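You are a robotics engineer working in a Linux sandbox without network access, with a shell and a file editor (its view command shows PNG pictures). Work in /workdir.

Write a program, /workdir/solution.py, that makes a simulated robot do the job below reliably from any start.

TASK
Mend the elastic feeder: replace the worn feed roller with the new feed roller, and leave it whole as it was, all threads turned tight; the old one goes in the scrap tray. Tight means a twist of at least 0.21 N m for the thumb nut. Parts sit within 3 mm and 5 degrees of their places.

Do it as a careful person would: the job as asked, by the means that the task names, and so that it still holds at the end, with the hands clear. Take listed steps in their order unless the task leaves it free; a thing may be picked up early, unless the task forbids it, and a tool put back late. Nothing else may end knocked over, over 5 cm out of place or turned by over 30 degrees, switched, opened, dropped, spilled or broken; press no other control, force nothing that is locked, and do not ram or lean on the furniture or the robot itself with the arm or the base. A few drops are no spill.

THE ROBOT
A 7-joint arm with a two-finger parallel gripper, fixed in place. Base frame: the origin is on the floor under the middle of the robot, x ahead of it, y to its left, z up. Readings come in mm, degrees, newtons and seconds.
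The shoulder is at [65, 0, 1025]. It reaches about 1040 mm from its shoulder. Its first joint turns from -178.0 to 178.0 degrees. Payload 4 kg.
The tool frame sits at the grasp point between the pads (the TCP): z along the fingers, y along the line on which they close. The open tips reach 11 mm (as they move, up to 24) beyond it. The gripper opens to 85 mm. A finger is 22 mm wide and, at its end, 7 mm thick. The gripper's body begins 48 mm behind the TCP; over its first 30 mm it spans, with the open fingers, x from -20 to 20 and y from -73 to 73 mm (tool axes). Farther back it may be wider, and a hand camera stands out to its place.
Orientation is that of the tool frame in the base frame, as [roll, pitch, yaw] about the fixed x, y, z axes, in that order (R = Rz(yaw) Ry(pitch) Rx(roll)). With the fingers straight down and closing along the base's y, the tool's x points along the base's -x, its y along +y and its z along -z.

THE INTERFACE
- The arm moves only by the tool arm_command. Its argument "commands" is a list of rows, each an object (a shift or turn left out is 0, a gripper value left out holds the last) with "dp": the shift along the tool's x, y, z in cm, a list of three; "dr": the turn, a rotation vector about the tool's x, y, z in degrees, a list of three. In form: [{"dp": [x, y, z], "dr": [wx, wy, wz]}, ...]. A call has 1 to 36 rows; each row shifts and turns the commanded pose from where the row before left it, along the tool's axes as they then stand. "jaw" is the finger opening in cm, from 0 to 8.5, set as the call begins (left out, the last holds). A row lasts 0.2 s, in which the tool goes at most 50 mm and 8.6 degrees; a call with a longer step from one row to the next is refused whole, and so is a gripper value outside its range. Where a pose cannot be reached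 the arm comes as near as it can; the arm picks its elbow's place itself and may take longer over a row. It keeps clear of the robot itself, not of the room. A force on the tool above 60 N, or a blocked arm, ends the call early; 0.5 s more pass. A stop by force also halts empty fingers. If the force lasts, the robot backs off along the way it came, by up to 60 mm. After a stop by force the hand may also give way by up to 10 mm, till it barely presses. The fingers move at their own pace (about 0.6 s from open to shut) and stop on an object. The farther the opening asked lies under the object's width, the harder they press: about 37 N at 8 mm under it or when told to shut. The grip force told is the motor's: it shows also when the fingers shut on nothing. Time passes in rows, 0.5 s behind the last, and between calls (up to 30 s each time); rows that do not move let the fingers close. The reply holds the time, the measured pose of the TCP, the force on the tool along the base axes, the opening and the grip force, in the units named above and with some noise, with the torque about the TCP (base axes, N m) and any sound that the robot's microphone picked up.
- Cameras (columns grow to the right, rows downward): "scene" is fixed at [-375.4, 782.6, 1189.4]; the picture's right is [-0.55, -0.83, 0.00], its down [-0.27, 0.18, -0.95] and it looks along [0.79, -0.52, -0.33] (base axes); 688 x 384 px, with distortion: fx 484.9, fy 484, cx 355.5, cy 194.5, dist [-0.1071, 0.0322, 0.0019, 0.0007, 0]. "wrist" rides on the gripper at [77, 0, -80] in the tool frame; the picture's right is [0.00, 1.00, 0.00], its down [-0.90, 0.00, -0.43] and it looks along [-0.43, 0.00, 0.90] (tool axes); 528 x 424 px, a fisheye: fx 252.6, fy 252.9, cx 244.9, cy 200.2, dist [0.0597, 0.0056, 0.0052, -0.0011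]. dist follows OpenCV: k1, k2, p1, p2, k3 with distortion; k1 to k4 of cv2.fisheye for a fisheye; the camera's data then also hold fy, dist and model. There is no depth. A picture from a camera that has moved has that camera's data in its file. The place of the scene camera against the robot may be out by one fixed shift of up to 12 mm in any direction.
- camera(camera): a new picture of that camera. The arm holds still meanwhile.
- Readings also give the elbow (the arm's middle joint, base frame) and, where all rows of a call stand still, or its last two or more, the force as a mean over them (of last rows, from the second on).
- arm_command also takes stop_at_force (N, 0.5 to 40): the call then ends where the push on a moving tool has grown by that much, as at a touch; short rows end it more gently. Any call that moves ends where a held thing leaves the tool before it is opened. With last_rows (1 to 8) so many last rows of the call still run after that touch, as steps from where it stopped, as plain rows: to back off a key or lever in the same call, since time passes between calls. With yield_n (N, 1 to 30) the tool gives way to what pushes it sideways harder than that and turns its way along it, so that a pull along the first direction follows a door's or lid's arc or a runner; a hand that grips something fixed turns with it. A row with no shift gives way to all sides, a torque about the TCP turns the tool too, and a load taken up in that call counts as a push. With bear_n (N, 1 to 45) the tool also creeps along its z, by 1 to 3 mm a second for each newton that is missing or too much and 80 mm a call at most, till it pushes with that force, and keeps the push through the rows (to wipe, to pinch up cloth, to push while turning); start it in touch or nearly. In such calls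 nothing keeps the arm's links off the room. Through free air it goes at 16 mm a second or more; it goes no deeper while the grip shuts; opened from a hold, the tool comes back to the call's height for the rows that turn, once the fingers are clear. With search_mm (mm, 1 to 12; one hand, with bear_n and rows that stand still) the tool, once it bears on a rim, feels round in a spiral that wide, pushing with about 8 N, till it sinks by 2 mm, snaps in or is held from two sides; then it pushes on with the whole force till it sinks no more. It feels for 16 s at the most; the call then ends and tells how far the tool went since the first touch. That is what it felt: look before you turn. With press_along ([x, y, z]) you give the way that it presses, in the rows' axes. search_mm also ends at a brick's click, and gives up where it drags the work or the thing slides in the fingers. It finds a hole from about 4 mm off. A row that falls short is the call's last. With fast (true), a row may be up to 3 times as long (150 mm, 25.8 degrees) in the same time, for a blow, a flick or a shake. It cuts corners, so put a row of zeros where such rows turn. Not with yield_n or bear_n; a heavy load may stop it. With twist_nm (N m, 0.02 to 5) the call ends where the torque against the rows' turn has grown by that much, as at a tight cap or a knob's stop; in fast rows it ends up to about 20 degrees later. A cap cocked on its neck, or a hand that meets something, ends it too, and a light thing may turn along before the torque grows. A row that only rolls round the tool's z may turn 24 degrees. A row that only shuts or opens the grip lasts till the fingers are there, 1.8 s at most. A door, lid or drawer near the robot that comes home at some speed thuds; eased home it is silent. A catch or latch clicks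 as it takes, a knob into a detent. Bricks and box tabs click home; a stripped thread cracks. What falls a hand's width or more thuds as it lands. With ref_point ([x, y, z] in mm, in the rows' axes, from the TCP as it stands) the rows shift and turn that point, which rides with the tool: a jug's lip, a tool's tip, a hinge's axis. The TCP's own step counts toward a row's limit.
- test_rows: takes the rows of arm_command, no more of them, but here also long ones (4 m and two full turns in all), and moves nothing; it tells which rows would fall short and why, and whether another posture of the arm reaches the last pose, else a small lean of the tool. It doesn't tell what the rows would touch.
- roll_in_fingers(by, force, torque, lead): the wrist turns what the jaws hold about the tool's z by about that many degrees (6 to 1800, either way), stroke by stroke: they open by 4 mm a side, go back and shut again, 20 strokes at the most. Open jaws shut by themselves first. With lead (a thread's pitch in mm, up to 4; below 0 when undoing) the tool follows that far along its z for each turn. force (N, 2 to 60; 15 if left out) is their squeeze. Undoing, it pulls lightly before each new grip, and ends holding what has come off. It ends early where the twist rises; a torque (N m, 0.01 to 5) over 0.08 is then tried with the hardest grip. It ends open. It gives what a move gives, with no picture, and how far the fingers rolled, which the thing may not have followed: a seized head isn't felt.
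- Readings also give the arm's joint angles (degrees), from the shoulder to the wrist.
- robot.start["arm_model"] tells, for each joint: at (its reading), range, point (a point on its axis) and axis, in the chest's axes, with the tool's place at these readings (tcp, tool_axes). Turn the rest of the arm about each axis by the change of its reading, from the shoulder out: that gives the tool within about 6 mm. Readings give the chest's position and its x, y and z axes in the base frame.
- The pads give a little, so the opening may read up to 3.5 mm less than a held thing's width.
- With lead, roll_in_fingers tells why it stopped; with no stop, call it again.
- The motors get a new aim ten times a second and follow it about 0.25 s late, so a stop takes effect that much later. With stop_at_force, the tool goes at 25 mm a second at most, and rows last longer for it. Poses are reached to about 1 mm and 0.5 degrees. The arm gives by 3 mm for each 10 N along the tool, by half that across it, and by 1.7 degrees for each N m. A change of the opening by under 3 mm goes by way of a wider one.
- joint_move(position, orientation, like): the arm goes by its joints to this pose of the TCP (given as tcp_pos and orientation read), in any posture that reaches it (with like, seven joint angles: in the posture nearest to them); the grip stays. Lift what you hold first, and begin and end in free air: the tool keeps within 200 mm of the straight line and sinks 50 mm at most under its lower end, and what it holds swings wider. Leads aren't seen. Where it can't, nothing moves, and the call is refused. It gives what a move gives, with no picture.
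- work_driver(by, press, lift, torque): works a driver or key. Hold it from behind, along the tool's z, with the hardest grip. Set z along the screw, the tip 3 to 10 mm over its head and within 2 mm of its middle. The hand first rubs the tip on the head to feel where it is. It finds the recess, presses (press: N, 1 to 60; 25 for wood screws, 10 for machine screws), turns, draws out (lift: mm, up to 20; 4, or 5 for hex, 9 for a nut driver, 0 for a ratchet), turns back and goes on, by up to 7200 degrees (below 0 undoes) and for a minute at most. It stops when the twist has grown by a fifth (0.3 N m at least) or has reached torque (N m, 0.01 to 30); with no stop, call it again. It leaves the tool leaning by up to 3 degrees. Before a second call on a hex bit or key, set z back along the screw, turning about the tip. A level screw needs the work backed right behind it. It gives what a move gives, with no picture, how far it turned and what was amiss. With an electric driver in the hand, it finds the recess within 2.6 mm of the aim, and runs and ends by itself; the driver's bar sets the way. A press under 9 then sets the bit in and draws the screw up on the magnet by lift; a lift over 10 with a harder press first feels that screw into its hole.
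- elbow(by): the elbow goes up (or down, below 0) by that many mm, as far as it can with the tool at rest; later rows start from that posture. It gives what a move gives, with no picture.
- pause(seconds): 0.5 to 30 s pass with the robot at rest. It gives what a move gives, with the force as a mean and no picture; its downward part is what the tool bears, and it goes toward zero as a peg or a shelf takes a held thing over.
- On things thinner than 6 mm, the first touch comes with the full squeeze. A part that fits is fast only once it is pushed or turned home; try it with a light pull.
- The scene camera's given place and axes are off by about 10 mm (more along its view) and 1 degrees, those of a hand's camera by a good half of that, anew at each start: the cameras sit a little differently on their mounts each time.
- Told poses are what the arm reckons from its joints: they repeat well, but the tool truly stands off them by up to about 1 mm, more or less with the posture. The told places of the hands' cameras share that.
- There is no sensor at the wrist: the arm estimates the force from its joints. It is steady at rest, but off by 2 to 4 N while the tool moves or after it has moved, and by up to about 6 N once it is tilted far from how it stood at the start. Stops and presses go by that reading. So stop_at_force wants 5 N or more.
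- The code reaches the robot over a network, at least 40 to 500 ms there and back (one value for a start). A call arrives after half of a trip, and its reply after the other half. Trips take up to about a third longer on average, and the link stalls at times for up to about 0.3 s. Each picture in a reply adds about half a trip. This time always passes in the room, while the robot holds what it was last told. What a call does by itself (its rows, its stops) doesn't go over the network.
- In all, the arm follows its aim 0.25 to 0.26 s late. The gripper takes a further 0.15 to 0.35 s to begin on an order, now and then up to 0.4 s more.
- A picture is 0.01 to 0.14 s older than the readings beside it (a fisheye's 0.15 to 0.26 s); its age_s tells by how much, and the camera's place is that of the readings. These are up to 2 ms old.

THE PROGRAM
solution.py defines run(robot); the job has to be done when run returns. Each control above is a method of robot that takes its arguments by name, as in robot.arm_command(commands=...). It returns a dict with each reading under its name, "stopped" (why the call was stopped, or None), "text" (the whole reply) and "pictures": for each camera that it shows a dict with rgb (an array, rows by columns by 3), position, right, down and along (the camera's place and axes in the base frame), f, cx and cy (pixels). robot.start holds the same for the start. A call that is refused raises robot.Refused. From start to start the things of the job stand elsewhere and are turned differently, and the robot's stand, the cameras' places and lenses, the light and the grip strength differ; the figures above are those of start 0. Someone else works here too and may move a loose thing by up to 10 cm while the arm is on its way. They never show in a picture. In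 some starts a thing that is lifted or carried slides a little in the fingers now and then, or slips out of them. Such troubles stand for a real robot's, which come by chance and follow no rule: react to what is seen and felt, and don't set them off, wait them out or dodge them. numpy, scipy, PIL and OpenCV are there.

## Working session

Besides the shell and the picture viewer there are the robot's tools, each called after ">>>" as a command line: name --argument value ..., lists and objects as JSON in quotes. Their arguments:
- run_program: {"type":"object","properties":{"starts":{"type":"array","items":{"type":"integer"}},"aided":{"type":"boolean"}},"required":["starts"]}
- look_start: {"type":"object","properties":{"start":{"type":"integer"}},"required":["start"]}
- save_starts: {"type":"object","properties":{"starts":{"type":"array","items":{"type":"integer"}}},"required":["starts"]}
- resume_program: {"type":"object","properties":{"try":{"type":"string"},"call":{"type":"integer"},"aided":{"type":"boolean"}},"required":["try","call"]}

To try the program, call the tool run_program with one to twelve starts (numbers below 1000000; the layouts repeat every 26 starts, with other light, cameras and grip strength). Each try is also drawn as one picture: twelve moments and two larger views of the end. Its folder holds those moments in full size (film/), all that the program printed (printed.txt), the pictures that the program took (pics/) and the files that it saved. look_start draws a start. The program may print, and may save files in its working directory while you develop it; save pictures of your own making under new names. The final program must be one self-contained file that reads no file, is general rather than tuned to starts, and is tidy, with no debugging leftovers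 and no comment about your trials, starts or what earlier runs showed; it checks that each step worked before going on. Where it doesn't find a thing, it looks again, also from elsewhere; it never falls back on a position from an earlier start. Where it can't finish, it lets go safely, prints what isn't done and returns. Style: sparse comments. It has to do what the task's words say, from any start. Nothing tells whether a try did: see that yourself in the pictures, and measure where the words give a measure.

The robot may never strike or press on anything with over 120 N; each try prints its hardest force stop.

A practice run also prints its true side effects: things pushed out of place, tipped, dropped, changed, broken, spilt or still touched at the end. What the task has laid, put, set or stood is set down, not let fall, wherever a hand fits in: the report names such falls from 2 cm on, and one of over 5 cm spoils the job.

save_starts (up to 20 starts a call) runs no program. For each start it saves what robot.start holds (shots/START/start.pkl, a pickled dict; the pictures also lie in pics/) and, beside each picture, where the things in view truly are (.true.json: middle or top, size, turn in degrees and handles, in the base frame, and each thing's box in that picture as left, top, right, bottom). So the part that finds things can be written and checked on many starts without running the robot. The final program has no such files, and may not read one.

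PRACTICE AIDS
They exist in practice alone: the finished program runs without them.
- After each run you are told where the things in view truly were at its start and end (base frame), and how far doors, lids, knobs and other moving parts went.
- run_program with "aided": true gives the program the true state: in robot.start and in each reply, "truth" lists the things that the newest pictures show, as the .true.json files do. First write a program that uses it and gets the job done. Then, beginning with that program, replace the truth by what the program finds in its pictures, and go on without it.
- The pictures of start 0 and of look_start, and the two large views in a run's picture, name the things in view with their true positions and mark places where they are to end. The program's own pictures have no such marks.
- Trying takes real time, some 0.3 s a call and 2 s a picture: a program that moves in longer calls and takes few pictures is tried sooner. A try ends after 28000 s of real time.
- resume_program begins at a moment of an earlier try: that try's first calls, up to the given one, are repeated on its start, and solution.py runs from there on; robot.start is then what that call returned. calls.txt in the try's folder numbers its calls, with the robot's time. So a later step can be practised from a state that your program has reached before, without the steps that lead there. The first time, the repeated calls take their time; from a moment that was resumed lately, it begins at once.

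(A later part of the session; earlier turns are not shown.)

```bash
cd /workdir; sed -n 1,330p src/g_job.py
```

```text
# ---------------------------------------------------------------- the job

CLEAR = 118.0           # over the bench: the underside of what passes over the feeder
HIGH = 325.0            # over the bench: the tool, where the way is not known to be free
LEAD, STROKE = 1.25, 344.0
NUT_FREE = 8.0          # a nut rests this far above its seat before the thread takes
NUT_TORQUE = 0.35
DRAG = 20.0             # how far the feeder lags behind the aim when it is slid
ASKEW = 12.0            # the tilt reckoned for a part in a makeshift grip
TRIES = 10


class Job:
    def __init__(self, robot):
        self.robot, self.arm, self.feeder = robot, Arm(robot), Feeder()
        self.tray = Part('scrap tray', TRAY, rise=None)
        self.bench = self.held = self.grasp = self.across = None
        self.pulled, self.wary, self.blocked = np.zeros(3), False, []

    # -- moving about

    def work_yaw(self):
        return yaw_of(self.feeder.pose) + self.across

    def carry_level(self):
        hanging = self.held.kind.depth + 40 * bool(self.held.tilt) if self.held else finger_reach(0)
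        return self.bench.level + CLEAR + hanging

    def rise(self, **options):
        way = self.carry_level() - self.arm.aim[2, 3]
        return way < 1 or self.arm.go(raised(self.arm.aim, way), **options)

    def travel(self, point, yaw, above=0.0, **options):
        """To carrying height over the point; high over everything where the way is not known to be free."""
        arm = self.arm
        self.rise()
        target, here = hand(np.r_[point[:2], self.carry_level() + above], yaw), arm.aim
        if gap(here[:3, 3], point) > 15 or abs(wrap(yaw - yaw_of(here))) > 10:
            level = max(here[2, 3], target[2, 3])
            load = [(x + self.grasp[0, 3], *rest) for x, *rest in part_discs(self.held.kind, 115)] if self.held else []
            if not self.bench.passable(arm.way(target, 40), load):
                level = max(level, self.bench.level + HIGH)
            for end in (here, target):
                if level > end[2, 3] + 10:
                    arm.move(hand(np.r_[end[:2, 3], level], yaw_of(end)), rest=0)
            if not self.bench.passable([target], []):
                options['stop_at_force'] = 15
        arm.move(target, **options)

    def obstacles(self, without=None):
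        things = [extent(BASE, self.feeder.pose), (self.feeder.pose, 95, 26, 101)]
        return things + [extent(part.kind, part.place, 12 if part in (self.tray, self.feeder.new) else 0)
                         for part in (*self.feeder.parts, self.tray) if part.rise is None and part is not without]

    def hand_yaws(self, part):
        """Yaws for the hand at the part, first those with room and near that at which it was put down."""
        place = self.feeder.place_of(part)
        any_way = part.kind not in (TOP_PLATE, BEARING_PLATE) and not 15 < part.tilt < 165
        if part.rise is not None:
            return [self.work_yaw()]
        outward = azimuth(place[:3, 3])
        yaw, turns = outward if part.hand_yaw is None else part.hand_yaw, np.arange(-180, 180, 15)
        if not any_way:
            yaw, turns = yaw + wrap(yaw_of(place) - yaw, 180), np.array([0, 180])
        in_tray = part is self.tray or self.is_scrapped(part)
        lift = max(place[2, 3] - self.bench.level, 0)
        room = self.bench.room([(*thing, top - lift) for *thing, top in self.obstacles(part)])
        discs = [disc for disc in hand_discs(part.kind.width) if disc[3] > 40 or not in_tray]
        return sorted((yaw + turn for turn in turns if abs(wrap(yaw + turn - outward)) < 160),
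                      key=lambda to: self.bench.crowding(room, place[None, :3, 3], to, discs)[0] + 2 * abs(to - yaw))

    # -- looking

    def in_hand(self):
        return [(self.arm.tool @ self.grasp, self.held.kind.solids)] if self.held else []

    def see_grasp(self, view):
        """Measures how the part sits in the fingers, where it may have slid or tipped."""
        kind = self.held.kind
        usual = view.tool @ pose(UP * kind.depth) @ DOWN
        firsts = [usual, *matches(view, [(kind, np.eye(4))], usual, 12, [-5, 0, 5] if kind is GEAR else [0], count=2)]
        firsts = [usual @ pose(apply(inv(usual), first[:3, 3]), (0, tip, 0))
                  for first in firsts for tip in ([0] if kind.round else [-5, 0, 5])]
        (place, quality), *other = (best_of(refine([view], shape, usual, IN_FINGERS, first) for first in firsts)
                                    for shape in ([kind, kind.inverted()] if kind.hub else [kind]))
        if best_of(other)[1] > max(0.85 * quality, 0.33):
            self.held.tilt = 180.0
            raise Mishap('it is upside down')
        if quality > 0.33:
            top = pose(UP * kind.height)
            offset = inv(usual @ top) @ place @ top
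            if tilt_of(offset) < 1.5:
                offset = upright(offset[:3, 3], yaw_of(offset))
            self.grasp = inv(view.tool) @ usual @ top @ offset @ inv(top)

    def look(self):
        view = self.arm.look()
        if self.held and not self.held.tilt:
            self.see_grasp(view)
        return view

    def vantages(self, point, yaw, **options):
        for aside, above in ((0, 0), (0, 80), (-65, 40), (65, 40)):
            over = self.bench.open_near(point + heading(yaw + 90) * aside, yaw)
            self.travel(over, within_wrist(over, yaw, 165), above, **options)
            yield self.look()

    def track(self, view):
        feeder, bodies = self.feeder, self.in_hand()
        at, quality = feeder.fit(view, feeder.pose, bodies)
        if quality < 0.55 or gap(at[:3, 3], feeder.pose[:3, 3]) > 2.5:
            yaws = yaw_of(feeder.pose) + np.arange(-48, 49, 3)
            at, quality = best_of([(at, quality), feeder.search(view, feeder.pose[:3, 3], 135, yaws, bodies)])
        if quality > 0.44:
            feeder.pose = at
        return quality > 0.44

    def watch_feeder(self, along=0.0, aside=0.0):
        """Brings the hand over a point of the feeder and measures its pose anew."""
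        for _ in range(4):
            before = self.feeder.pose
            point = apply(before, np.array([along, aside, 0]))
            if any(self.track(view) for view in self.vantages(point, self.work_yaw())):
                if gap(apply(self.feeder.pose, np.array([along, aside, 0])), point) < 10:
                    return
            elif not any(self.track(view) for view in survey(self.arm, azimuth(point) + np.array([-28, 0, 28]))):
                break
        raise Failed('the feeder is lost from sight')

    def may_lie(self, part, place):
        """Whether this pose is over the bench and not that of another part."""
        top = apply(place, UP * part.kind.height)
        others = [apply(self.feeder.place_of(other), UP * other.kind.height) - top for other in self.feeder.parts
                  if other is not part and other.kind.round == part.kind.round and (other.place is not None or other.seated)]
        return (self.bench.holds(top) and apply(place, part.kind.corners)[:, 2].min() > self.bench.level - 7
                and not any(norm(other[:2]) < 12 and abs(other[2]) < 7 for other in others))

    def bodies(self, part):
        return self.feeder.bodies(self.feeder.pose, part.seat) + self.in_hand()

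    def recognise(self, view, part):
        """The part's pose, if the view shows it about where it is expected."""
        expected, bodies = self.feeder.place_of(part), self.bodies(part)
        place, quality = best_of(sightings(view, part.kind, expected, 14, 6, bodies) if part.rise is None
                                 else [refine([view], part.kind, expected, ON_SHAFT, bodies=bodies)])
        return place if quality > 0.42 else None

    def examine(self, part, views, point):
        """The pose, tipped any way, in which the views together show the part near the point, or None."""
        kind, feeder, bodies, found = part.kind, self.feeder, self.bodies(part), []
        planes = [(pose(np.r_[point[:2], self.bench.level + z]), 160, 90) for z in (0, 14, 28)]
        if gap(point, feeder.pose[:3, 3]) < 200:
            planes += [(raised(feeder.pose, z), 100, 90) for z in range(42, 103, 12)]
            planes += [] if kind.round else [(ramp, 40, 9) for ramp in feeder.ramps()]
        for plane, span, swing in planes:
            firsts = [place for view in views if view.faces(plane)
                      for place, quality in sightings(view, kind, plane, span, swing, bodies) if quality > 0.15]
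            fits = [refine(views, kind, first, TIPPED, bodies=bodies) for first in firsts]
            found += [fit for fit in fits if self.may_lie(part, fit[0])]
            if best_of(found)[1] > 0.6:
                break
        return next(chain(ranked(found, 0.45), self.seek_tumbled(part, views, point, 160, 0.5)), None)

    def seek(self, part, views):
        """The places on the bench at which the part shows in these wide views, the likeliest first."""
        kind, bodies = part.kind, self.bodies(part)
        places = [place for view in views
                  for place, quality in sightings(view, kind, pose(np.r_[view.camera[:2, 3], self.bench.level]), 500, 90, bodies, 5)
                  if quality > 0.3 and self.may_lie(part, place)]
        yield from ranked([(place, sum(refine([view], kind, place, FLAT, bodies=bodies)[1] ** 2 for view in views))
                           for place in places], 0.25)

    def seek_tumbled(self, part, views, point, span, least):
        """The poses near the point in which a round part that does not lie flat may be, the likeliest first."""
        kind, bodies, found = part.kind, self.bodies(part), []
        half = UP * kind.width / 2
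        for shelf in self.feeder.shelves() if kind.round else []:
            middles = patches(views, kind, np.r_[point[:2], self.bench.level + shelf] + half, span, bodies, 8)
            found += [tumbled(views, kind, middle, bodies) for middle in middles
                      if self.bench.holds(middle) and shelf == max(self.feeder.shelves(middle))]
        yield from ranked([fit for fit in found if self.may_lie(part, fit[0])], least)

    def find_near(self, part):
        """Brings the hand over the part and measures where it is, if that is near where it is thought to be."""
        feeder = self.feeder
        options = {} if self.held else {'jaw': (min(part.kind.width, 52) + 14) / 10}
        for _ in range(4):
            point, views = feeder.place_of(part)[:3, 3], []
            for view in self.vantages(point, self.hand_yaws(part)[0], **options):
                views.append(view)
                if gap(point, feeder.pose[:3, 3]) < 120:
                    self.track(view)
                place = None if part.tilt or (self.wary and part.rise is None) else self.recognise(view, part)
                if place is not None:
                    break
            else:
                place = self.examine(part, views, point)
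            if place is None:
                return False
            feeder.record(part, place)
            if gap(part.place[:3, 3], point) < (12 if len(views) == 1 else 45):
                return True
        return False

    def locate(self, part):
        if self.find_near(part):
            return
        point = self.feeder.place_of(part)[:3, 3]
        for turns in ((-28, 0, 28), (-55, -15, 15, 55)):
            views = list(survey(self.arm, azimuth(point) + np.array(turns)))
            if any(self.track(view) for view in views) and part.rise is not None and self.find_near(part):
                return
            for guesses in (self.seek(part, views), self.seek_tumbled(part, views, point, 500, 0.35)):
                for guess in islice(guesses, 2):
                    self.feeder.record(part, guess)
                    if self.find_near(part):
                        return
        raise Failed(f'the {part.name} is not to be found')

    # -- picking up and putting down

    def reach_down(self, tool):
        if not self.arm.go(tool, step=5, stop_at_force=10) and self.arm.tool[2, 3] > tool[2, 3] + 3:
            raise Blocked('something is in the way of the hand')

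    def is_blocked(self, tool):
        return any(gap(tool[:3, 3], old[:3, 3]) < 12 and abs(wrap(yaw_of(tool) - yaw_of(old), 180)) < 20 for old in self.blocked)

    def holds(self, part):
        """Ways to grip the part, the best first: the tool's pose and the part's pose in the tool."""
        kind, place, yaws = part.kind, self.feeder.place_of(part), self.hand_yaws(part)
        depth = min(kind.depth, kind.height / 2 - 3 + finger_reach(kind.width)) if part.tilt else kind.depth
        beside_tall = any(gap(old[:3, 3], place[:3, 3]) < 12 and old[2, 3] > place[2, 3] + 70 for old in self.blocked)
        if kind.round and part.rise is None and not part.tilt and beside_tall:
            stand = upright(place[:3, 3], self.bench.way_out(place[:3, 3]))
            grasp = DOWN @ pose(-UP * finger_reach(kind.width)) @ pose(turn=(0, -22, 0)) @ pose(-UP * (kind.bite + 4))
            yield stand @ inv(grasp), grasp
        if kind.round or part.rise is not None:
            yield from ((hand(place[:3, 3] + UP * depth, yaw), pose(UP * depth) @ DOWN) for yaw in yaws)
            return
        for along in (0, *np.ravel([(-d, d) for d in ((80, 60, 40, 20) if self.blocked else (20, 40, 60, 80))])):
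            sides = apply(place, np.array([(along, side * kind.width / 2, kind.height / 2) for side in (-1, 1)]))
            point = np.r_[sides.mean(0)[:2], max(sides[:, 2].min() - kind.height / 2, self.bench.level)]
            yield hand(point + UP * depth, yaws[0]), pose(((place[:3, 3] - point) @ heading(yaws[0]), 0, depth)) @ DOWN

    def hold(self, part):
        """The best grip with room for the fingers; None for a plate that has first to be shoved off the feeder."""
        holds = sorted(self.holds(part), key=lambda hold: self.is_blocked(hold[0]))
        free = (hold for hold in holds if part.rise is not None or self.feeder.admits(hold[0], part.kind.width + 14))
        return next(free, holds[0] if part.kind.round else None)

    def shove(self, plate):
        """Pushes a plate that lies against the feeder along it, with shut fingers, till one end stands out."""
        frame, room, options = self.feeder.pose, self.bench.room(self.obstacles(plate)[2:]), []
        for u, v, _ in apply(inv(frame) @ plate.place, np.array([(-95, 0, 4), (95, 0, 4)])):
            least, tips = (45, 18) if abs(v) < 58 else (70, 2)
            side, v = np.sign(u), np.copysign(max(abs(v), least), v)
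            start, end, out = (apply(frame, np.array([x, v, tips + finger_reach(0)])) for x in (u + side * 28, side * 55, -side * 135))
            yaw = within_wrist(start, yaw_of(frame) + np.copysign(90, v), 165)
            crowding = (self.bench.crowding(room, start[None], yaw, hand_discs(0))
                        + self.bench.crowding(room, out[None], yaw_of(plate.place), hand_discs(plate.kind.width)))
            beyond = max(gap(start, SHOULDER) - REACH, gap(out, SHOULDER) - REACH, 0)
            options.append(((start, end, yaw), -crowding[0] - abs(u) - 10 * beyond - 1e6 * self.is_blocked(hand(start, yaw))))
        (start, end, yaw), self.wary = best_of(options)[0], True
        self.travel(start, yaw, jaw=0)
        self.reach_down(hand(start, yaw))
        self.arm.go(hand(end, yaw), step=5, stop_at_force=15)
        plate.place = pose((self.arm.aim[:3, 3] - start) * 0.7) @ plate.place
        self.arm.go(pose((start - end) * 0.2) @ self.arm.aim)
        self.rise()

    def pick(self, part):
        arm, kind, place = self.arm, part.kind, self.feeder.place_of(part)
        tool, grasp = self.hold(part)
        on_feeder, leaning = len(self.feeder.shelves(place[:3, 3])) > 1, tilt_of(grasp) > 1
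        by_its_end = not kind.round and abs(grasp[0, 3]) > 10
        high = raised(tool, self.bench.level + HIGH - tool[2, 3])
        if part.rise is not None and kind is NUT:
            self.unscrew(part)
        else:
            self.travel(tool[:3, 3], yaw_of(tool), leaning * (high[2, 3] - self.carry_level()), jaw=(kind.width + 14) / 10)
            if leaning:
                arm.move(high)
            self.reach_down(tool)
            if by_its_end or leaning:
                part.tilt = max(part.tilt, ASKEW)
            elif not (kind.round or on_feeder or self.wary) and self.recognise(arm.look(), part) is None:
                raise Mishap('it has been moved')
            arm.grip(kind.width, 4 if part.tilt and not kind.round else None)
        self.held, self.grasp, part.rise, part.place = part, grasp, None, place
        if leaning:
            arm.go(high, step=15)
        elif on_feeder and by_its_end:
            side = np.sign(apply(inv(self.feeder.pose), place[:3, 3])[1])
            arm.go(pose(25 * side * self.feeder.pose[:3, 1] + 5 * UP) @ arm.aim, step=5, stop_at_force=14)
        if not (self.rise(step=5, stop_at_force=14) if on_feeder else self.rise(step=15)):
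            raise Mishap('it does not come off')

    def tool_for(self, point, yaw):
        """The tool's pose that stands the held part on the point, turned to yaw."""
        return hand(point, yaw) @ DOWN @ inv(self.grasp)

    def lower(self, tool, force=5):
        """Straight down till something is touched; gives the height left to the tool pose given."""
        self.arm.go(raised(self.arm.aim, tool[2, 3] - 4 - self.arm.aim[2, 3]), step=2.5, stop_at_force=force)
        return self.arm.tool[2, 3] - tool[2, 3]

    def open_round(self, width):
        self.held = self.arm.holding = None
        self.arm.go(raised(self.arm.aim, 0.5), wait=4, jaw=(width + 14) / 10)

    def release(self, width):
        self.open_round(width)
        self.rise()

    def set_down(self, point, yaw):
        """Lowers the held part onto the point, as last seen in the fingers; False where something is in the way."""
        arm, part = self.arm, self.held
        tool = self.tool_for(point, yaw + yaw_of(DOWN @ self.grasp))
        slack = part.kind.length / 2 * abs(np.sin(np.radians(part.tilt)))
        if tilt_of(tool) > 1 or gap(tool[:3, 3], arm.aim[:3, 3]) > 6:
            arm.move(hand(np.r_[tool[:2, 3], arm.aim[2, 3]], yaw), rest=0)
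        if not arm.go(raised(tool, 10 + slack), step=5, stop_at_force=9) or self.lower(tool) > 7 + slack:
            self.rise()
            return False
        place = arm.tool @ self.grasp
        part.place, part.hand_yaw = upright(np.r_[place[:2, 3], point[2]], yaw_of(place)), yaw
        return True
```

```bash
cd /workdir; sed -n 331,620p src/g_job.py; cat dev/harness.py; cat dev/x_multi.py; cat dev/x_drop.py; cat dev/story.sh
```

```text
    def quarter_turn(self, part, on_edge):
        """Takes a new grip on the part between the fingers and tips it over about the line on which they close."""
        arm, kind = self.arm, part.kind
        before, after = (kind.width / 2, kind.height / 2)[::1 if on_edge else -1]
        hold = DOWN @ pose((4 if on_edge else -4, 0, 4 - finger_reach(kind.width)))

        def tool(height, lean):
            return upright(part.place[:3, 3] + UP * height, part.hand_yaw) @ pose(turn=(0, lean, 0)) @ hold

        def lean(height, to):
            start = -np.degrees(np.arcsin(arm.aim[2, 0]))
            for angle in np.linspace(start, to, int(abs(to - start) / 25) + 2)[1:]:
                arm.lift_elbow()
                arm.move(tool(height, angle), stop_at_force=20)

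        self.open_round(kind.width)
        arm.go(raised(arm.aim, 5))
        lean(before + 6, LEANS[0])
        self.reach_down(tool(before + 0.5, LEANS[0]))
        arm.grip(kind.width)
        arm.go(tool(kind.width / 2 + 12, LEANS[0]), step=10)
        lean(kind.width / 2 + 12, LEANS[1])
        self.lower(tool(after, LEANS[1]))

    def topple(self, plate):
        """Lets go of a plate that stands on its long edge and tips it over with a finger."""
        self.open_round(plate.kind.width)
        self.arm.go(raised(self.arm.aim, 30))
        self.arm.go(self.arm.aim @ pose((0, 48, 0)), step=5, stop_at_force=10)

    def parking_spot(self, part, leans=()):
        near, yaw, things = self.feeder.pose[:3, 3], self.work_yaw(), self.obstacles(part)
        for plate in (self.feeder.top, self.feeder.bearing):
            if plate.seated and part.kind.round and not leans:
                kept = self.bench.spot(plate.kind, things, near, yaw)
                things += [extent(plate.kind, kept), (kept, 14, 48, 8)]
        return self.bench.spot(part.kind, things, near, yaw, leans)

    def park(self, part):
        """Lays the held part on the bench, flat and the right way up."""
        turns = round(part.tilt / 90) if part.kind.round else 0
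        for _ in range(3):
            spot = self.parking_spot(part, LEANS if turns else ())
            self.travel(spot[:3, 3], yaw_of(spot))
            self.look()
            if self.set_down(spot[:3, 3], yaw_of(spot)):
                part.tilt = 0.0
                for left in range(turns, 0, -1):
                    self.quarter_turn(part, left == 1)
                if not part.kind.round and self.arm.width < 30:
                    self.topple(part)
                return self.release(part.kind.width)
            self.bench.mark(extent(part.kind, spot, 15), False)
        raise Mishap('there is no free place for it')

    def is_parked(self, part):
        return part.rise is None and not part.tilt and part.place[2, 3] < self.bench.level + 6

    def scrap(self, part):
        self.locate(self.tray)
        point, yaw = self.tray.place[:3, 3] + UP * 4, self.hand_yaws(self.tray)[0]
        self.travel(point, yaw)
        if not self.set_down(point, yaw):
            raise Mishap('it does not go down into the tray')
        self.release(part.kind.width)

    def is_scrapped(self, part):
        inner = np.array([TRAY.length, TRAY.width]) / 2 - 15
        return part.rise is None and (np.abs(apply(inv(self.tray.place), part.place[:3, 3])[:2]) < inner).all()

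    def insert(self, part):
        arm, feeder, kind = self.arm, self.feeder, part.kind
        rest = NUT_FREE if kind is NUT else 0.0
        for _ in range(3):
            if kind.round:
                self.watch_feeder(part.seat[0, 3])
            else:
                self.watch_feeder(0, np.copysign(115, apply(inv(feeder.pose), arm.aim[:3, 3])[1]))
                self.travel(feeder.pose[:3, 3], self.work_yaw())
                self.look()
            seat, yaw = feeder.pose @ part.seat, self.work_yaw() + yaw_of(DOWN @ self.grasp)
            tool = self.tool_for(seat[:3, 3] + UP * rest, yaw + (wrap(yaw_of(seat) - yaw, kind.pitch) if kind.pitch else 0))
            arm.move(raised(tool, CLEAR - 6 - part.seat[2, 3] - rest))
            left = self.lower(tool)
            for _ in range(2):
                if left > 4.5:
                    arm.feel_down()
                    left = arm.tool[2, 3] - tool[2, 3]
                    left = self.lower(tool) if left > 4.5 else left
            if left <= 4.5:
                part.rise = rest
                self.release(kind.width)
                return
            self.rise(step=5, stop_at_force=14)
        raise Mishap('it does not go on')

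    # -- the nuts

    def reach_nut(self, nut, wrist):
        """Open fingers round the nut, with the last joint at this angle."""
        point = self.feeder.place_of(nut)[:3, 3]
        self.travel(point, self.work_yaw())
        self.arm.roll(self.arm.wrist - wrist)
        self.arm.move(hand(np.r_[point[:2], self.arm.aim[2, 3]], yaw_of(self.arm.aim)), rest=0)
        self.reach_down(hand(point + UP * NUT.depth, yaw_of(self.arm.aim)))

    def unscrew(self, nut):
        """Ends holding the nut, just above its post."""
        arm, rise = self.arm, nut.rise
        self.reach_nut(nut, -STROKE / 2)
        for stroke in range(11):
            arm.roll(-STROKE, -LEAD * STROKE / 360, jaw=2.6 if stroke else 2.0)
            rise += LEAD * STROKE / 360
            nut.rise = min(rise, NUT_FREE)
            if rise > NUT_FREE:
                here = arm.aim
                arm.grip(NUT.width)
                if arm.go(raised(here, 12), step=2, stop_at_force=6):
                    return
                arm.go(here)
                arm.holding = None
            arm.roll(STROKE, jaw=3.8)
        raise Mishap('it does not come off its thread')

    def screw(self, nut):
        """Runs the nut down in long strokes and tightens it; tells whether the twist was reached."""
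        arm = self.arm
        nut.rise = NUT_FREE if nut.rise > NUT_FREE - 2 else nut.rise
        self.reach_nut(nut, STROKE / 2)
        for _ in range(int(nut.rise * 360 / STROKE / LEAD)):
            arm.roll(STROKE, LEAD * STROKE / 360, jaw=2.6, twist_nm=0.35)
            stopped = arm.stopped
            arm.roll(arm.wrist - STROKE / 2, jaw=3.8)
            if stopped:
                break
        tight = any(arm.tighten(NUT_TORQUE, LEAD) for _ in range(4))
        nut.rise = 0.0
        self.release(NUT.width)
        return tight

    # -- the feeder as a whole

    def slide_feeder(self, shift):
        arm, feeder = self.arm, self.feeder
        along, tips, width = (BESIDE_WHEEL, 52, 52) if feeder.bearing.seated else (20.5, 30, 40)
        self.watch_feeder(along)
        tool = hand(apply(feeder.pose, np.array([along, 0, tips + finger_reach(width)])), self.work_yaw())
        self.travel(tool[:3, 3], self.work_yaw(), jaw=(width + 14) / 10)
        self.reach_down(tool)
        arm.grip(width)
        before = feeder.pose
        arm.go(pose(shift * (1 + DRAG / norm(shift))) @ tool, step=4, rest=2, stop_at_force=40)
        moved = pose((arm.tool - tool)[:3, 3] * (1, 1, 0))
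        feeder.pose = moved @ before
        arm.go(moved @ tool, step=4)
        self.release(width)
        self.watch_feeder(along)
        self.pulled += (feeder.pose - before)[:3, 3]

    def bring_near(self):
        """Slides the feeder closer where a nut is too far off for the fingers to stand straight over it."""
        posts = [(self.feeder.pose @ nut.seat)[:3, 3] for nut in self.feeder.nuts]
        if max(gap(post, SHOULDER) for post in posts) > REACH:
            shifts = ground_grid((0, 0), 140, 4).reshape(-1, 3)
            far = np.max([norm((post + shifts - SHOULDER)[:, :2], axis=1) for post in posts], 0)
            crowding = self.bench.crowding(self.bench.room(self.obstacles()[2:]), self.feeder.pose[:3, 3] + shifts,
                                           yaw_of(self.feeder.pose), part_discs(BASE))
            self.slide_feeder(shifts[np.argmin(norm(shifts, axis=1) + 0.1 * crowding + 1e6 * (far > REACH - 8))])

    # -- the steps

    def recover(self):
        """Ends with the hand empty, at carrying height."""
        arm, part = self.arm, self.held
        if part and arm.holding is None:
            part.place = upright(np.r_[arm.tool[:2, 3], self.bench.level], yaw_of(arm.tool))
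            part.tilt, part.fell = 0.0, True
        elif part and self.rise(step=5, stop_at_force=20):
            return self.park(part)
        self.release(min(max(arm.width, part.kind.width if part else 0), 66))

    def repeat(self, name, step):
        """Tries a step, which tells whether it finds the work done, till it does."""
        mishap, self.wary, self.blocked = None, False, []
        for _ in range(TRIES):
            try:
                if mishap:
                    self.recover()
                    mishap = None
                if step():
                    return
            except Mishap as error:
                mishap, self.wary = error, True
                self.blocked += [self.arm.tool] if isinstance(error, Blocked) else []
                print(f'{name}: {mishap}; trying again')
        raise Failed(f'the {name} cannot be brought to its place')

    def transfer(self, part, put, done):
        def step():
            self.bring_near()
            self.locate(part)
            fell, part.fell = part.fell, False
            if done(part) and (put == self.park or not fell):
                return True
            if self.hold(part) is None:
                return self.shove(part)
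            self.pick(part)
            (self.park if part.tilt else put)(part)

        self.repeat(part.name, step)

    def fasten(self, nut):
        tight = False

        def step():
            nonlocal tight
            if tight:
                self.locate(nut)
                if nut.seated:
                    return True
                tight = False
                if nut.rise is not None:
                    self.pick(nut)
                    self.insert(nut)
            self.transfer(nut, self.insert, lambda part: part.rise is not None and part.rise < NUT_FREE + 3.5)
            tight = self.screw(nut)

        self.repeat(nut.name, step)

    def put_back(self):
        if norm(self.pulled) < 12:
            return True
        self.slide_feeder(-self.pulled)

    def prepare(self):
        arm, feeder = self.arm, self.feeder
        arm.jaws(0)
        middle = mat_azimuth(self.robot.start['pictures']['scene'])
        wide = find_feeder(arm, feeder, middle)
        close = calibrate(arm, feeder)
        for view in wide:
            view.camera = view.tool @ arm.mount
        self.across, self.bench = along_feeder(feeder), Bench(feeder.pose[:3, 3], wide + close)
        self.bench.mark(extent(BASE, feeder.pose, 10), True)
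        for part in (self.tray, feeder.new):
            for turns in ((), (-15, 15), (-55, 55)):
                wide += survey(arm, middle + np.array(turns)) if turns else []
                part.place = next(self.seek(part, wide), None)
                if part.place is not None:
                    break
            else:
                raise Failed(f'the {part.name} is not to be found')
            self.bench.mark(extent(part.kind, part.place, 10), True)

    def steps(self):
        feeder = self.feeder
        steps = [('find the feeder, the new roller and the tray', self.prepare)]
        steps += [(f'take off the {part.name}', partial(self.transfer, part, self.park, self.is_parked))
                  for part in feeder.stack]
        steps += [('put the worn roller in the tray', partial(self.transfer, feeder.worn, self.scrap, self.is_scrapped))]
        for part in (feeder.new, *reversed(feeder.stack)):
            fit = partial(self.transfer, part, self.insert, lambda part: part.seated)
            steps += [(f'fit the {part.name}', partial(self.fasten, part) if part.kind is NUT else fit)]
        return steps + [('put the feeder back in its place', partial(self.repeat, 'feeder', self.put_back))]

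    def withdraw(self):
        arm = self.arm
        if self.bench is not None and (self.held or arm.aim[2, 3] < self.carry_level() - 5):
            self.recover()
        arm.go(hand(np.r_[arm.aim[:2, 3], max(arm.aim[2, 3], SHOULDER[2] - 60)], yaw_of(arm.aim)), jaw=8.5)


def run(robot):
    job = Job(robot)
    steps = job.steps()
    try:
        while steps:
            steps[0][1]()
            steps.pop(0)
    except (Failed, Mishap, robot.Refused) as error:
        print(f'Stopped: {error}. Not done:', '; '.join(name for name, _ in steps))
    try:
        job.withdraw()
    except (Failed, Mishap, robot.Refused) as error:
        print(f'The hand could not be drawn back: {error}')
    if not steps:
        print('The feeder is mended.')


# ======== development harness
import pickle as _pk, sys as _sys, time as _time, traceback as _tb, os as _os
_D = open('dbg.txt', 'w'); _L = open('calls.pkl', 'wb'); _T0 = _time.time()
np.set_printoptions(precision=1, suppress=True, linewidth=250)
def dbg(*a): print(*a, file=_D, flush=True)
class Spy:
    def __init__(s, robot, replay=None):
        s.robot, s.Refused, s.n, s.truth, s.old, s.t = robot, robot.Refused, 0, None, [], 0
        s.start = robot.start
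        if replay:
            with open(replay[0], 'rb') as f: s.old = [_pk.load(f) for _ in range(replay[1] + 1)]
            s.start = s.old.pop(0)['reply']
        _pk.dump(dict(name='start', reply=s.start), _L)
    def __getattr__(s, name):
        def call(**kw):
            s.n += 1
            who = [f.name for f in _tb.extract_stack()[:-1] if f.name[0] not in '<_' and f.name not in ('run', 'go', 'w', 'repeat', 'step', 'transfer', 'call')][-3:]
            if s.old:
                e = s.old.pop(0); r = e['reply']
                if e['name'] != name: dbg('REPLAY MISMATCH', e['name'], name)
            else: r = getattr(s.robot, name)(**kw)
            if name == 'camera': s.truth = r.get('truth')
            J = globals().get('JOB')
            st = dict(tool=J.arm.tool, mount=J.arm.mount, width=J.arm.width, feeder=J.feeder.pose, parts=[(p.rise, p.place) for p in J.feeder.parts], held=J.held and J.feeder.parts.index(J.held), grasp=J.grasp) if J and name == 'camera' else None
            _pk.dump(dict(name=name, kw=kw, reply=r, who=who, state=st), _L); _L.flush()
            if name == 'camera': dbg('%3d' % s.n, 'pic', '/'.join(who))
            else:
                o = ' '.join('%s=%s' % (k, len(v) if k == 'commands' else np.round(v, 2)) for k, v in kw.items() if k not in ('like', 'orientation', 'position', 'press_along'))
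                x = {k: v for k, v in r.items() if k not in ('stopped', 'text', 'time', 'tcp_pos', 'orientation', 'wrist_force', 'ft_torque', 'gripper_width', 'grip_force', 'joint angles', 'elbow', 'chest position', 'chest axes', 'truth', 'pictures', 'mean force') and 'joints allow' not in k and 'stopped' not in k}
                dbg('%3d' % s.n, '%.0f' % r['time'], '/'.join(who), o.replace('commands', 'n').replace('stop_at_force', 'sf'), r['tcp_pos'], r['orientation'], 'F', r['wrist_force'], 'w', r['gripper_width'], 'j7 %.0f' % r['joint angles'][6], (r['stopped'] or '')[:120], x or '', 'OOR' if 'out of reach' in r['text'] else '')
            return r
        return call
_best_of = best_of; LASTQ = [0]
def best_of(found):
    r = _best_of(found)
    if r[0] is not None: LASTQ[1:] = LASTQ[:1]; LASTQ[0] = r[1]
    return r
def _truth(name, place):
    name = name.replace('new ', '')
    l = [t for t in SPY.truth or [] if t['name'] == name and 'centre' in t]
    if not l: return ''
    t = min(l, key=lambda t: norm(np.array(t['centre']) - place[:3, 3]))
    return 'true %s err %s yaw %s/%.1f tilt %s' % (t['centre'], place[:3, 3] + place[:3, 2] * t['size'][2] / 2 - t['centre'] if t['tilt'] < 2 else '-', t['yaw'], yaw_of(place), t['tilt'])
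def _wrap(owner, name, after):
    f = getattr(owner, name) if owner else globals()[name]
    def w(*a, **k):
        t = _time.time(); r = f(*a, **k); s = after(r, *a)
        if s is not None: dbg('     #', name, s, '(%.0fs)' % (_time.time() - t) if _time.time() - t > 3 else '')
        return r
    setattr(owner, name, w) if owner else globals().__setitem__(name, w)
_wrap(Job, 'recognise', lambda r, j, v, p: '%s q%.2f %s' % (p.name, LASTQ[0], 'NONE' if r is None else '%s %s' % (r[:3, 3], _truth(p.name, r))))
_ranked = ranked
def ranked(found, least):
    out = []
    for p, q in sorted(found, key=lambda s: -s[1]):
        if all(norm(p[:3, 3] - o[:3, 3]) > 6 for o, _ in out): out.append((p, q))
    dbg('     # ranked', least, ['%s %.0f q%.2f' % (p[:3, 3].round(), tilt_of(p), q) for p, q in out[:2]])
    return _ranked(found, least)
_wrap(Job, 'find_near', lambda r, j, p: '%s %s rise %s tilt %.0f %s' % (r, p.name, p.rise, p.tilt, _truth(p.name, j.feeder.place_of(p))) if not r or p.tilt or p.fell or j.wary else None)
_wrap(Job, 'see_grasp', lambda r, j, v: '%s q%.2f off %s rot %s %s' % (j.held.name, LASTQ[1], j.grasp[:3, 3] - UP * j.held.kind.depth, turn_of(DOWN @ j.grasp), _truth(j.held.name, v.tool @ j.grasp)))
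_wrap(Job, 'track', lambda r, j, v: '%s q%.2f %s %.1f %s' % (r, j.feeder.fit(v, j.feeder.pose, j.in_hand())[1], j.feeder.pose[:3, 3], yaw_of(j.feeder.pose), _truth('elastic feeder base', j.feeder.pose)))
_wrap(Job, 'hold', lambda r, j, p: 'NO ROOM' if r is None else 'along %.0f' % r[1][0, 3] if abs(r[1][0, 3]) > 5 else None)
_wrap(Job, 'lower', lambda r, j, t: 'left %.1f' % r)
_wrap(Bench, 'passable', lambda r, *a: None if r else 'NO')
_wrap(Bench, 'spot', lambda r, b, k, *a: '%s %.0f cost %.0f' % (r[:3, 3], yaw_of(r), -LASTQ[0]))
_wrap(None, 'fit_mount', lambda r, a, f, *x: 'q%.2f mount %s feeder %s %.1f %s' % (r, a.mount[:3, 3], f.pose[:3, 3], yaw_of(f.pose), _truth('elastic feeder base', f.pose)))
_wrap(None, 'sight_feeder', lambda r, *a: 'q%.2f %s' % (r[1], None if r[0] is None else r[0][:3, 3]))
_wrap(None, 'mat_azimuth', lambda r, *a: '%.0f' % r)
_init = Job.__init__
def _job_init(s, robot):
    global JOB
    _init(s, robot); JOB = s
Job.__init__ = _job_init
_steps = Job.steps
def _job_steps(s):
    def logged(name, f):
        def w():
            dbg('=====', name, 'real %.0f' % (_time.time() - _T0)); f()
            if f == s.prepare: _pk.dump((s.bench.level, s.bench.grid[0, 0], s.bench.free, s.bench.inside, s.feeder.pose, s.feeder.new.place, s.tray.place), open('bench.pkl', 'wb'))
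        return w
    return [(n, logged(n, f)) for n, f in EDIT(s, _steps(s))]
Job.steps = _job_steps
_print = print
def print(*a, **k):
    _print(*a, **k)
    if 'file' not in k: _print('!!!!!', *a, file=_D, flush=True)
_run = run
REPLAY = None
def EDIT(job, steps): return steps
def run(robot):
    global SPY
    SPY = Spy(robot, REPLAY)
    try: _run(SPY)
    except Exception: dbg(_tb.format_exc()); raise
def restore(robot, run, call):
    """A Job as it stood at that camera call of that run."""
    global SPY, JOB
    with open('/workdir/runs/%s/calls.pkl' % run, 'rb') as f:
        for _ in range(call + 1): e = _pk.load(f)
    st = e['state']; SPY = Spy(robot); job = Job(SPY); job.arm.mount = st['mount']; job.feeder.pose = st['feeder']
    for p, (r, pl) in zip(job.feeder.parts, st['parts']): p.rise, p.place = r, pl
    level, _, free, inside, pose0, _, job.tray.place = _pk.load(open('/workdir/runs/%s/bench.pkl' % run, 'rb'))
    n = (321 - len(inside)) // 2; inside = np.pad(inside, n, 'edge'); free = {h: np.pad(m, n) for h, m in free.items()}
    b = job.bench = Bench.__new__(Bench); b.level, b.free, b.inside = level, free, inside
    b.grid = ground_grid(pose0[:3, 3], b.SPAN, b.STEP) + UP * level; b.radius = norm((b.grid - SHOULDER)[..., :2], axis=2); b.printed = np.zeros(b.radius.shape, bool)
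    job.across = along_feeder(job.feeder)
    return job
def next_case(name, cases):
    p = '/workdir/dev/case_%s.txt' % name
    n = int(open(p).read()) if _os.path.exists(p) else 0
    open(p, 'w').write(str(n + 1)); dbg("# CASE", n)
    return cases[n]
def T(job, name):
    return ['%s v/z %s tilt %s yaw %.0f' % (t['name'], apply(inv(job.feeder.pose), np.array(t['centre'])).round(), t['tilt'], wrap(t['yaw'] - yaw_of(job.feeder.pose), 180)) for t in SPY.truth or [] if t['name'] == name]
def run(robot):
    R, call, which, drops = next_case('multi', [
      ('014_start34', 106, 'top', [(3, 8, 1), (-5, -18, -3), (10, 30, 6), (0, -42, 0), (-15, 54, -12), (40, 25, -30), (0, 0.8, 0), (120, 10, 60)]),
      ('014_start34', 154, 'bearing', [(4, 10, 2), (-6, -24, 4), (0, 38, 0), (12, -55, -20), (30, 20, 35), (-110, 0, 10), (0, 1, 0), (0, -5, 90)]),
      ('014_start34', 121, 'gear', [(-20.5, 1.5, 0), (-20.5, -4, 0), (-10, 20, 0), (-50, 5, 0), (-30, -38, 0), (0, 62, 0), (-85, 10, 0), (-110, 0, 0)]),
      ('014_start34', 168, 'worn', [(-20.5, 2, 0), (-20.5, -6, 0), (0, 20, 0), (-50, 0, 0), (-30, -38, 0), (0, 62, 0), (-85, 10, 0), (20, 5, 0)]),
      ('014_start34', 29, 'wheel', [(-20.5, 2, 0), (-20.5, -6, 0), (0, 20, 0), (30, 0, 0), (-30, -38, 0), (0, 62, 0), (-70, 10, 0), (-115, 5, 0)]),
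    ])
    job = restore(robot, R, call); f, arm = job.feeder, job.arm
    part = f.gears[0] if which == 'gear' else getattr(f, which)
    first = []; bring = job.bring_near
    def once():
        if first: first.pop(); raise Mishap('test')
        bring()
    job.bring_near = once
    for u, v, turn in drops:
        dbg('# DROP', (u, v, turn))
        job.pick(part); p = apply(f.pose, np.array([u, v, 0.]))
        job.travel(p, job.work_yaw() + turn); arm.jaws(part.kind.width + 6); arm.move(arm.aim, rest=8); first.append(1)
        try: job.transfer(part, job.insert, lambda part: part.seated)
        except Failed as e: print(e); break
        finally: dbg('# END', T(job, part.name))
import random
_RNG = random.Random(); _DROPPED = set(); _STEP = [0]; DROP_P = 0.5
_travel = Job.travel
def travel(s, point, yaw, above=0.0, **options):
    if s.held and _STEP[0] not in _DROPPED and gap(s.arm.aim[:3, 3], point) > 60:
        _DROPPED.add(_STEP[0])
        if _RNG.random() < DROP_P:
            s.rise(); arm = s.arm
            target = hand(np.r_[point[:2], s.carry_level()], yaw); way = arm.way(target, 40)
            if s.bench.passable(way, part_discs(s.held.kind, 115)):
                mid = way[_RNG.randrange(1, len(way))]; arm.move(mid, rest=0)
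                dbg('     # DROP', s.held.name, 'at', apply(inv(s.feeder.pose), mid[:3, 3]))
                arm.jaws(s.held.kind.width + 6); arm.move(mid, rest=5)
                raise Mishap('it slipped (test)')
    return _travel(s, point, yaw, above, **options)
Job.travel = travel
def EDIT(job, steps):
    _RNG.seed(str(job.robot.start['tcp_pos']) + str(job.robot.start['pictures']['scene']['position']))
    def T(i, f):
        def w(): _STEP[0] = i; f()
        return w if i else f
    return [(n, T(i, f)) for i, (n, f) in enumerate(steps)]
#!/usr/bin/env python3
# story.sh RUN [from] [to]: the notable lines of a run, short
import sys,re,glob
L=open(glob.glob('/workdir/runs/%s*/dbg.txt'%sys.argv[1])[0]).read().split('\n'); a=int(sys.argv[2]) if len(sys.argv)>2 else 0; b=int(sys.argv[3]) if len(sys.argv)>3 else 99999
out='';n='';prev=''
for l in L:
    m=re.match(r' *(\d+) ',l)
    if m and not l.startswith('     #'): n=m.group(1)
    if n and not a<=int(n)<=b: continue
    s=None
    if 'DROP' in l: s='\n'+l.strip(' #')
    elif '# END' in l: s=re.sub(r"[a-z ]+ v/z","",l[2:])
    elif l.startswith('!!!!!') and 'test' not in l: s='!!%s %s'%(n,l[6:].replace('; trying again','')[:90])
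    elif '# ranked' in l: s='q'+'/'.join(re.findall(r'q0(\.\d+)',l))
    elif '# find_near' in l:
        m=re.search(r'find_near (\w+) (.*) rise (\S+) tilt (\d+) ?(?:true (\[.*?\]) err (\S+|\[.*?\]) yaw \S+ tilt (\d+))?',l)
        s='%s@%s r%s t%s/%s%s'%('found' if m.group(1)=='True' else 'NOTFOUND',n,m.group(3)[:4].replace('None','-'),m.group(4),m.group(7),'' if not m.group(6) or m.group(6)=='-' or max(abs(float(x)) for x in m.group(6)[1:-1].split())<2.5 else ' err'+m.group(6))
    elif '# hold' in l: s=l.strip(' #')[5:]
    elif re.search(r'shove n=\d\d',l): s='shove'+(' STOP' if 'stopped' in l else '')
    elif 'topple n=' in l: s='topple'
    elif 'quarter_turn/grip' in l: s='quarter'
    elif 'pick/grip' in l: s='grip%.0f'%float(re.search(r' w ([\d.]+)',l).group(1))
    elif 'feel_down' in l: s='feel'
    elif 'survey/look' in l and int(n)>30: s='survey'
    elif 'Error' in l or 'Traceback' in l: s=l
    if s and s!=prev: out+=s+'; '; prev=s
print(out)
```

```bash
cd /workdir; dev/story.sh 035_start88; sed -n '/^ *262 /,/^ *312 /p' runs/035_start88/dbg.txt | cut -c1-230
```

```text
q.58; q.44/.17; grip44; !!96 thumb nut: it slipped from the fingers; q.81/.25; found@106 r8.18 t0/0; q.77/.14; found@132 r- t0/0; grip52; grip39; grip40; grip52; !!185 bearing plate: it slipped from the fingers; q.75/.33; found@197 r- t0/0; grip39; grip40; grip52; !!238 bearing plate: it slipped from the fingers; q.72/.35; found@248 r0.0 t0/0; grip52; found@263 r0.0 t0/0; grip32; !!268 gear: the fingers did not close on it; q.74/.20; q.77/.54; found@292 r- t0/0; !!299 gear: something is in the way of the fingers; q.75/.54; found@310 r- t0/0; !!316 gear: something is in the way of the fingers; q.73/.55; found@328 r- t0/0; !!331 gear: the arm met something; q.74/.51; found@344 r- t0/0;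 !!349 gear: something is in the way of the fingers; q.76/.46; found@361 r- t0/0; !!365 gear: something is in the way of the fingers; q.74/.55; found@377 r- t0/0; !!381 gear: something is in the way of the fingers; q.75/.48; found@393 r- t0/0; !!399 gear: something is in the way of the fingers; q.75/.53; found@411 r- t0/0; grip40; feel; found@430 r0.0 t0/0; grip39; grip52; grip30; grip29; grip44; !!547 The feeder is mended.; 
262 661 vantages/travel/move n=3 jaw=6.6 [382.0, 512.2, 845.1] [-179.9, 0.0, 71.8] F [-1.4, -1.3, 0.1] w 66.3 j7 -9   
263 pic vantages/look/look
     # track True q0.68 [381.8 511.8 703.3] -108.3 true [382.0, 512.0, 754.0] err [-0.2 -0.2 -0.2] yaw -108.0/-108.3 tilt 0 
     # recognise bearing plate q0.63 [382.2 511.7 753.5] true [383.0, 512.0, 758.0] err [-0.8 -0.3 -0.5] yaw -108.0/-108.4 tilt 0 
     # find_near True bearing plate rise 0.0 tilt 0 true [383.0, 512.0, 758.0] err [-1.2 -0.2 -0.7] yaw -108.0/-108.3 tilt 0 
===== fit the gear real 599
264 665 vantages/travel/move n=12 jaw=5.4 [566.8, 191.2, 844.9] [-179.8, 0.0, 71.7] F [-0.5, -1.0, -2.0] w 54.2 j7 21   
265 pic vantages/look/look
     # recognise gear q0.79 [566.5 191.8 703.3] true [567.0, 192.0, 710.0] err [-0.5 -0.2 -0.7] yaw -101.0/64.3 tilt 0 
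266 666 pick/travel/move n=3 jaw=5.4 [566.7, 191.5, 844.9] [-179.8, 0.0, 71.8] F [-0.4, -0.7, -1.8] w 54.2 j7 21   
267 672 pick/reach_down n=24 sf=10 [566.5, 192.1, 727.2] [-179.8, 0.0, 71.8] F [-0.1, -1.0, 0.8] w 54.2 j7 16   
268 673 pick/grip/jaws n=1 jaw=3.1 [566.4, 192.0, 727.1] [-179.8, 0.0, 71.8] F [-0.1, -1.2, 0.8] w 31.6 j7 16   
!!!!! gear: the fingers did not close on it; trying again
269 676 recover/release/open_round n=5 jaw=4.56 [566.4, 192.0, 728.3] [-179.8, 0.0, 71.8] F [-1.2, -1.5, -0.1] w 45.6 j7 16   
270 677 recover/release/rise n=3 [566.3, 191.6, 846.5] [-179.9, 0.0, 71.7] F [-0.5, -1.6, -0.3] w 45.6 j7 21   
271 679 vantages/travel/move n=3 jaw=5.4 [566.2, 191.8, 846.1] [-179.8, 0.0, 71.8] F [-0.3, -1.3, -0.7] w 54.2 j7 21   
272 pic vantages/look/look
273 680 vantages/travel/move n=4 jaw=5.4 [566.6, 191.8, 926.0] [-179.8, 0.0, 71.8] F [-1.2, -1.3, 0.6] w 54.2 j7 25   
274 pic vantages/look/look
275 682 vantages/travel/move n=2 [627.2, 171.1, 925.7] [-179.7, 0.0, 71.8] F [-1.3, -0.3, 0.0] w 54.2 j7 32   
276 683 vantages/travel/move n=3 jaw=5.4 [627.7, 171.1, 886.2] [-179.8, 0.0, 71.7] F [-0.3, -1.0, 0.6] w 54.2 j7 31   
277 pic vantages/look/look
278 685 vantages/travel/move n=6 jaw=5.4 [504.3, 212.0, 886.0] [-180.0, 0.0, 71.7] F [0.3, -0.2, 0.6] w 54.2 j7 15   
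279 pic vantages/look/look
     # ranked 0.45 ['[480. 180. 704.] 3 q0.74', '[511.  50. 704.] 3 q0.20']
     # passable NO 
280 690 vantages/travel/move n=4 [503.9, 212.2, 1028.8] [179.9, -0.1, 71.7] F [-1.8, -0.8, -0.6] w 54.2 j7 22   
281 691 vantages/travel/move n=2 [479.5, 180.8, 1028.8] [179.9, -0.1, 71.7] F [-1.8, -0.7, -0.5] w 54.2 j7 24   
     # passable NO 
282 699 vantages/travel/move n=7 jaw=5.4 sf=15 [478.8, 180.7, 847.2] [179.5, 0.2, 71.6] F [-2.3, 0.4, 3.6] w 54.2 j7 12   
283 700 vantages/travel/move n=3 jaw=5.4 sf=15 [480.9, 179.8, 844.0] [-179.7, -0.4, 71.6] F [-2.4, -1.8, -0.2] w 54.2 j7 14   
284 702 vantages/travel/move n=3 jaw=5.4 sf=15 [480.5, 180.8, 846.2] [-179.8, 0.3, 71.6] F [-0.9, -2.3, -0.8] w 54.2 j7 13   
285 pic vantages/look/look
286 703 vantages/travel/move n=4 jaw=5.4 [480.2, 180.3, 926.4] [-179.8, 0.2, 71.6] F [-0.5, -1.1, 0.3] w 54.2 j7 19   
287 pic vantages/look/look
     # passable NO 
288 705 vantages/travel/move n=3 [480.7, 180.5, 1028.6] [-179.8, 0.2, 71.6] F [-1.1, -0.5, -1.2] w 54.2 j7 24   
289 706 vantages/travel/move n=2 [543.0, 160.6, 1027.9] [-179.6, 0.2, 71.6] F [-1.4, -1.4, 0.4] w 54.2 j7 30   
290 707 vantages/travel/move n=1 [540.9, 159.1, 1028.8] [179.9, -0.1, 71.6] F [0.1, -0.5, -1.2] w 54.2 j7 30   
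291 709 vantages/travel/move n=6 jaw=5.4 [541.6, 158.5, 885.7] [179.9, -0.1, 71.6] F [-1.9, -0.9, -0.8] w 54.2 j7 23   
292 pic vantages/look/look
     # passable NO 
     # ranked 0.45 ['[480. 180. 703.] 1 q0.77', '[349. 253. 713.] 4 q0.54']
     # find_near True gear rise None tilt 0 true [480.0, 180.0, 710.0] err [-0.3 -0.2 -0.7] yaw -96.0/-6.0 tilt 0 (21s)
     # passable NO 
293 712 pick/travel/move n=4 [540.5, 159.2, 1029.2] [179.8, -0.2, 71.6] F [0.4, -0.4, -1.1] w 54.2 j7 30   
294 713 pick/travel/move n=1 [542.5, 159.7, 1027.8] [179.9, -0.1, 71.6] F [-1.1, 0.6, -0.5] w 54.2 j7 30   
295 714 pick/travel/move n=2 [480.2, 178.5, 1027.4] [179.9, 0.4, 71.5] F [1.9, -1.3, 0.1] w 54.2 j7 24   
296 715 pick/travel/move n=1 [480.5, 180.9, 1029.0] [-179.9, -0.4, 72.1] F [0.1, -1.9, 0.2] w 54.2 j7 25   
297 716 pick/travel/move n=1 [479.8, 180.2, 1028.3] [-180.0, 0.4, 71.5] F [0.4, -1.0, 0.2] w 54.2 j7 24   
     # passable NO 
298 724 pick/travel/move n=7 jaw=5.4 sf=15 [479.1, 179.9, 845.5] [180.0, 0.3, 71.6] F [-2.1, -0.7, -1.8] w 54.2 j7 13   
299 726 pick/reach_down n=24 sf=10 [479.2, 179.8, 823.6] [179.4, 0.1, 71.2] F [-0.8, -0.1, 0.0] w 54.2 j7 11 stopped in row 7: the force on the tool changed by as much as was asked; the commanded pose now lies on the row's line,  
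!!!!! gear: something is in the way of the fingers; trying again
300 729 recover/release/open_round n=5 jaw=6.82 [479.1, 179.3, 823.9] [180.0, 0.2, 71.2] F [-1.7, 0.5, -0.3] w 68.2 j7 12   
301 730 recover/release/rise n=1 [479.5, 179.3, 846.3] [180.0, 0.0, 71.1] F [0.6, -0.8, -1.2] w 68.2 j7 13   
302 731 vantages/travel/move n=3 jaw=5.4 [479.4, 179.6, 846.1] [-179.9, 0.0, 71.6] F [-0.2, 0.0, -1.5] w 54.2 j7 14   
303 pic vantages/look/look
304 733 vantages/travel/move n=4 jaw=5.4 [479.5, 179.8, 925.2] [-179.9, 0.0, 71.6] F [-0.6, -0.9, -1.0] w 54.2 j7 20   
305 pic vantages/look/look
     # passable NO 
306 735 vantages/travel/move n=3 [479.3, 179.7, 1028.4] [-179.9, 0.0, 71.6] F [-0.3, -1.3, -0.1] w 54.2 j7 24   
307 736 vantages/travel/move n=2 [541.2, 159.3, 1027.6] [-179.6, 0.0, 71.7] F [-1.1, -0.7, 0.4] w 54.2 j7 30   
308 738 vantages/travel/move n=6 jaw=5.4 [540.5, 158.4, 885.3] [-179.9, 0.1, 71.6] F [-1.5, -1.5, 1.5] w 54.2 j7 23   
309 739 vantages/travel/move n=3 jaw=5.4 [542.4, 159.6, 885.3] [-179.9, 0.0, 71.7] F [-1.3, -1.4, 0.9] w 54.2 j7 23   
310 pic vantages/look/look
     # passable NO 
     # ranked 0.45 ['[479. 180. 703.] 1 q0.75', '[350. 253. 713.] 3 q0.54']
     # find_near True gear rise None tilt 0 true [480.0, 180.0, 710.0] err [-0.5 -0.3 -0.7] yaw -96.0/-5.9 tilt 0 (8s)
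     # passable NO 
311 742 pick/travel/move n=4 [541.6, 159.4, 1029.4] [180.0, -0.1, 71.6] F [-0.6, -1.4, -1.0] w 54.2 j7 30   
312 744 pick/travel/move n=4 [479.3, 180.2, 1027.8] [179.6, 0.2, 101.4] F [-1.3, -2.3, -0.7] w 54.2 j7 50   
```

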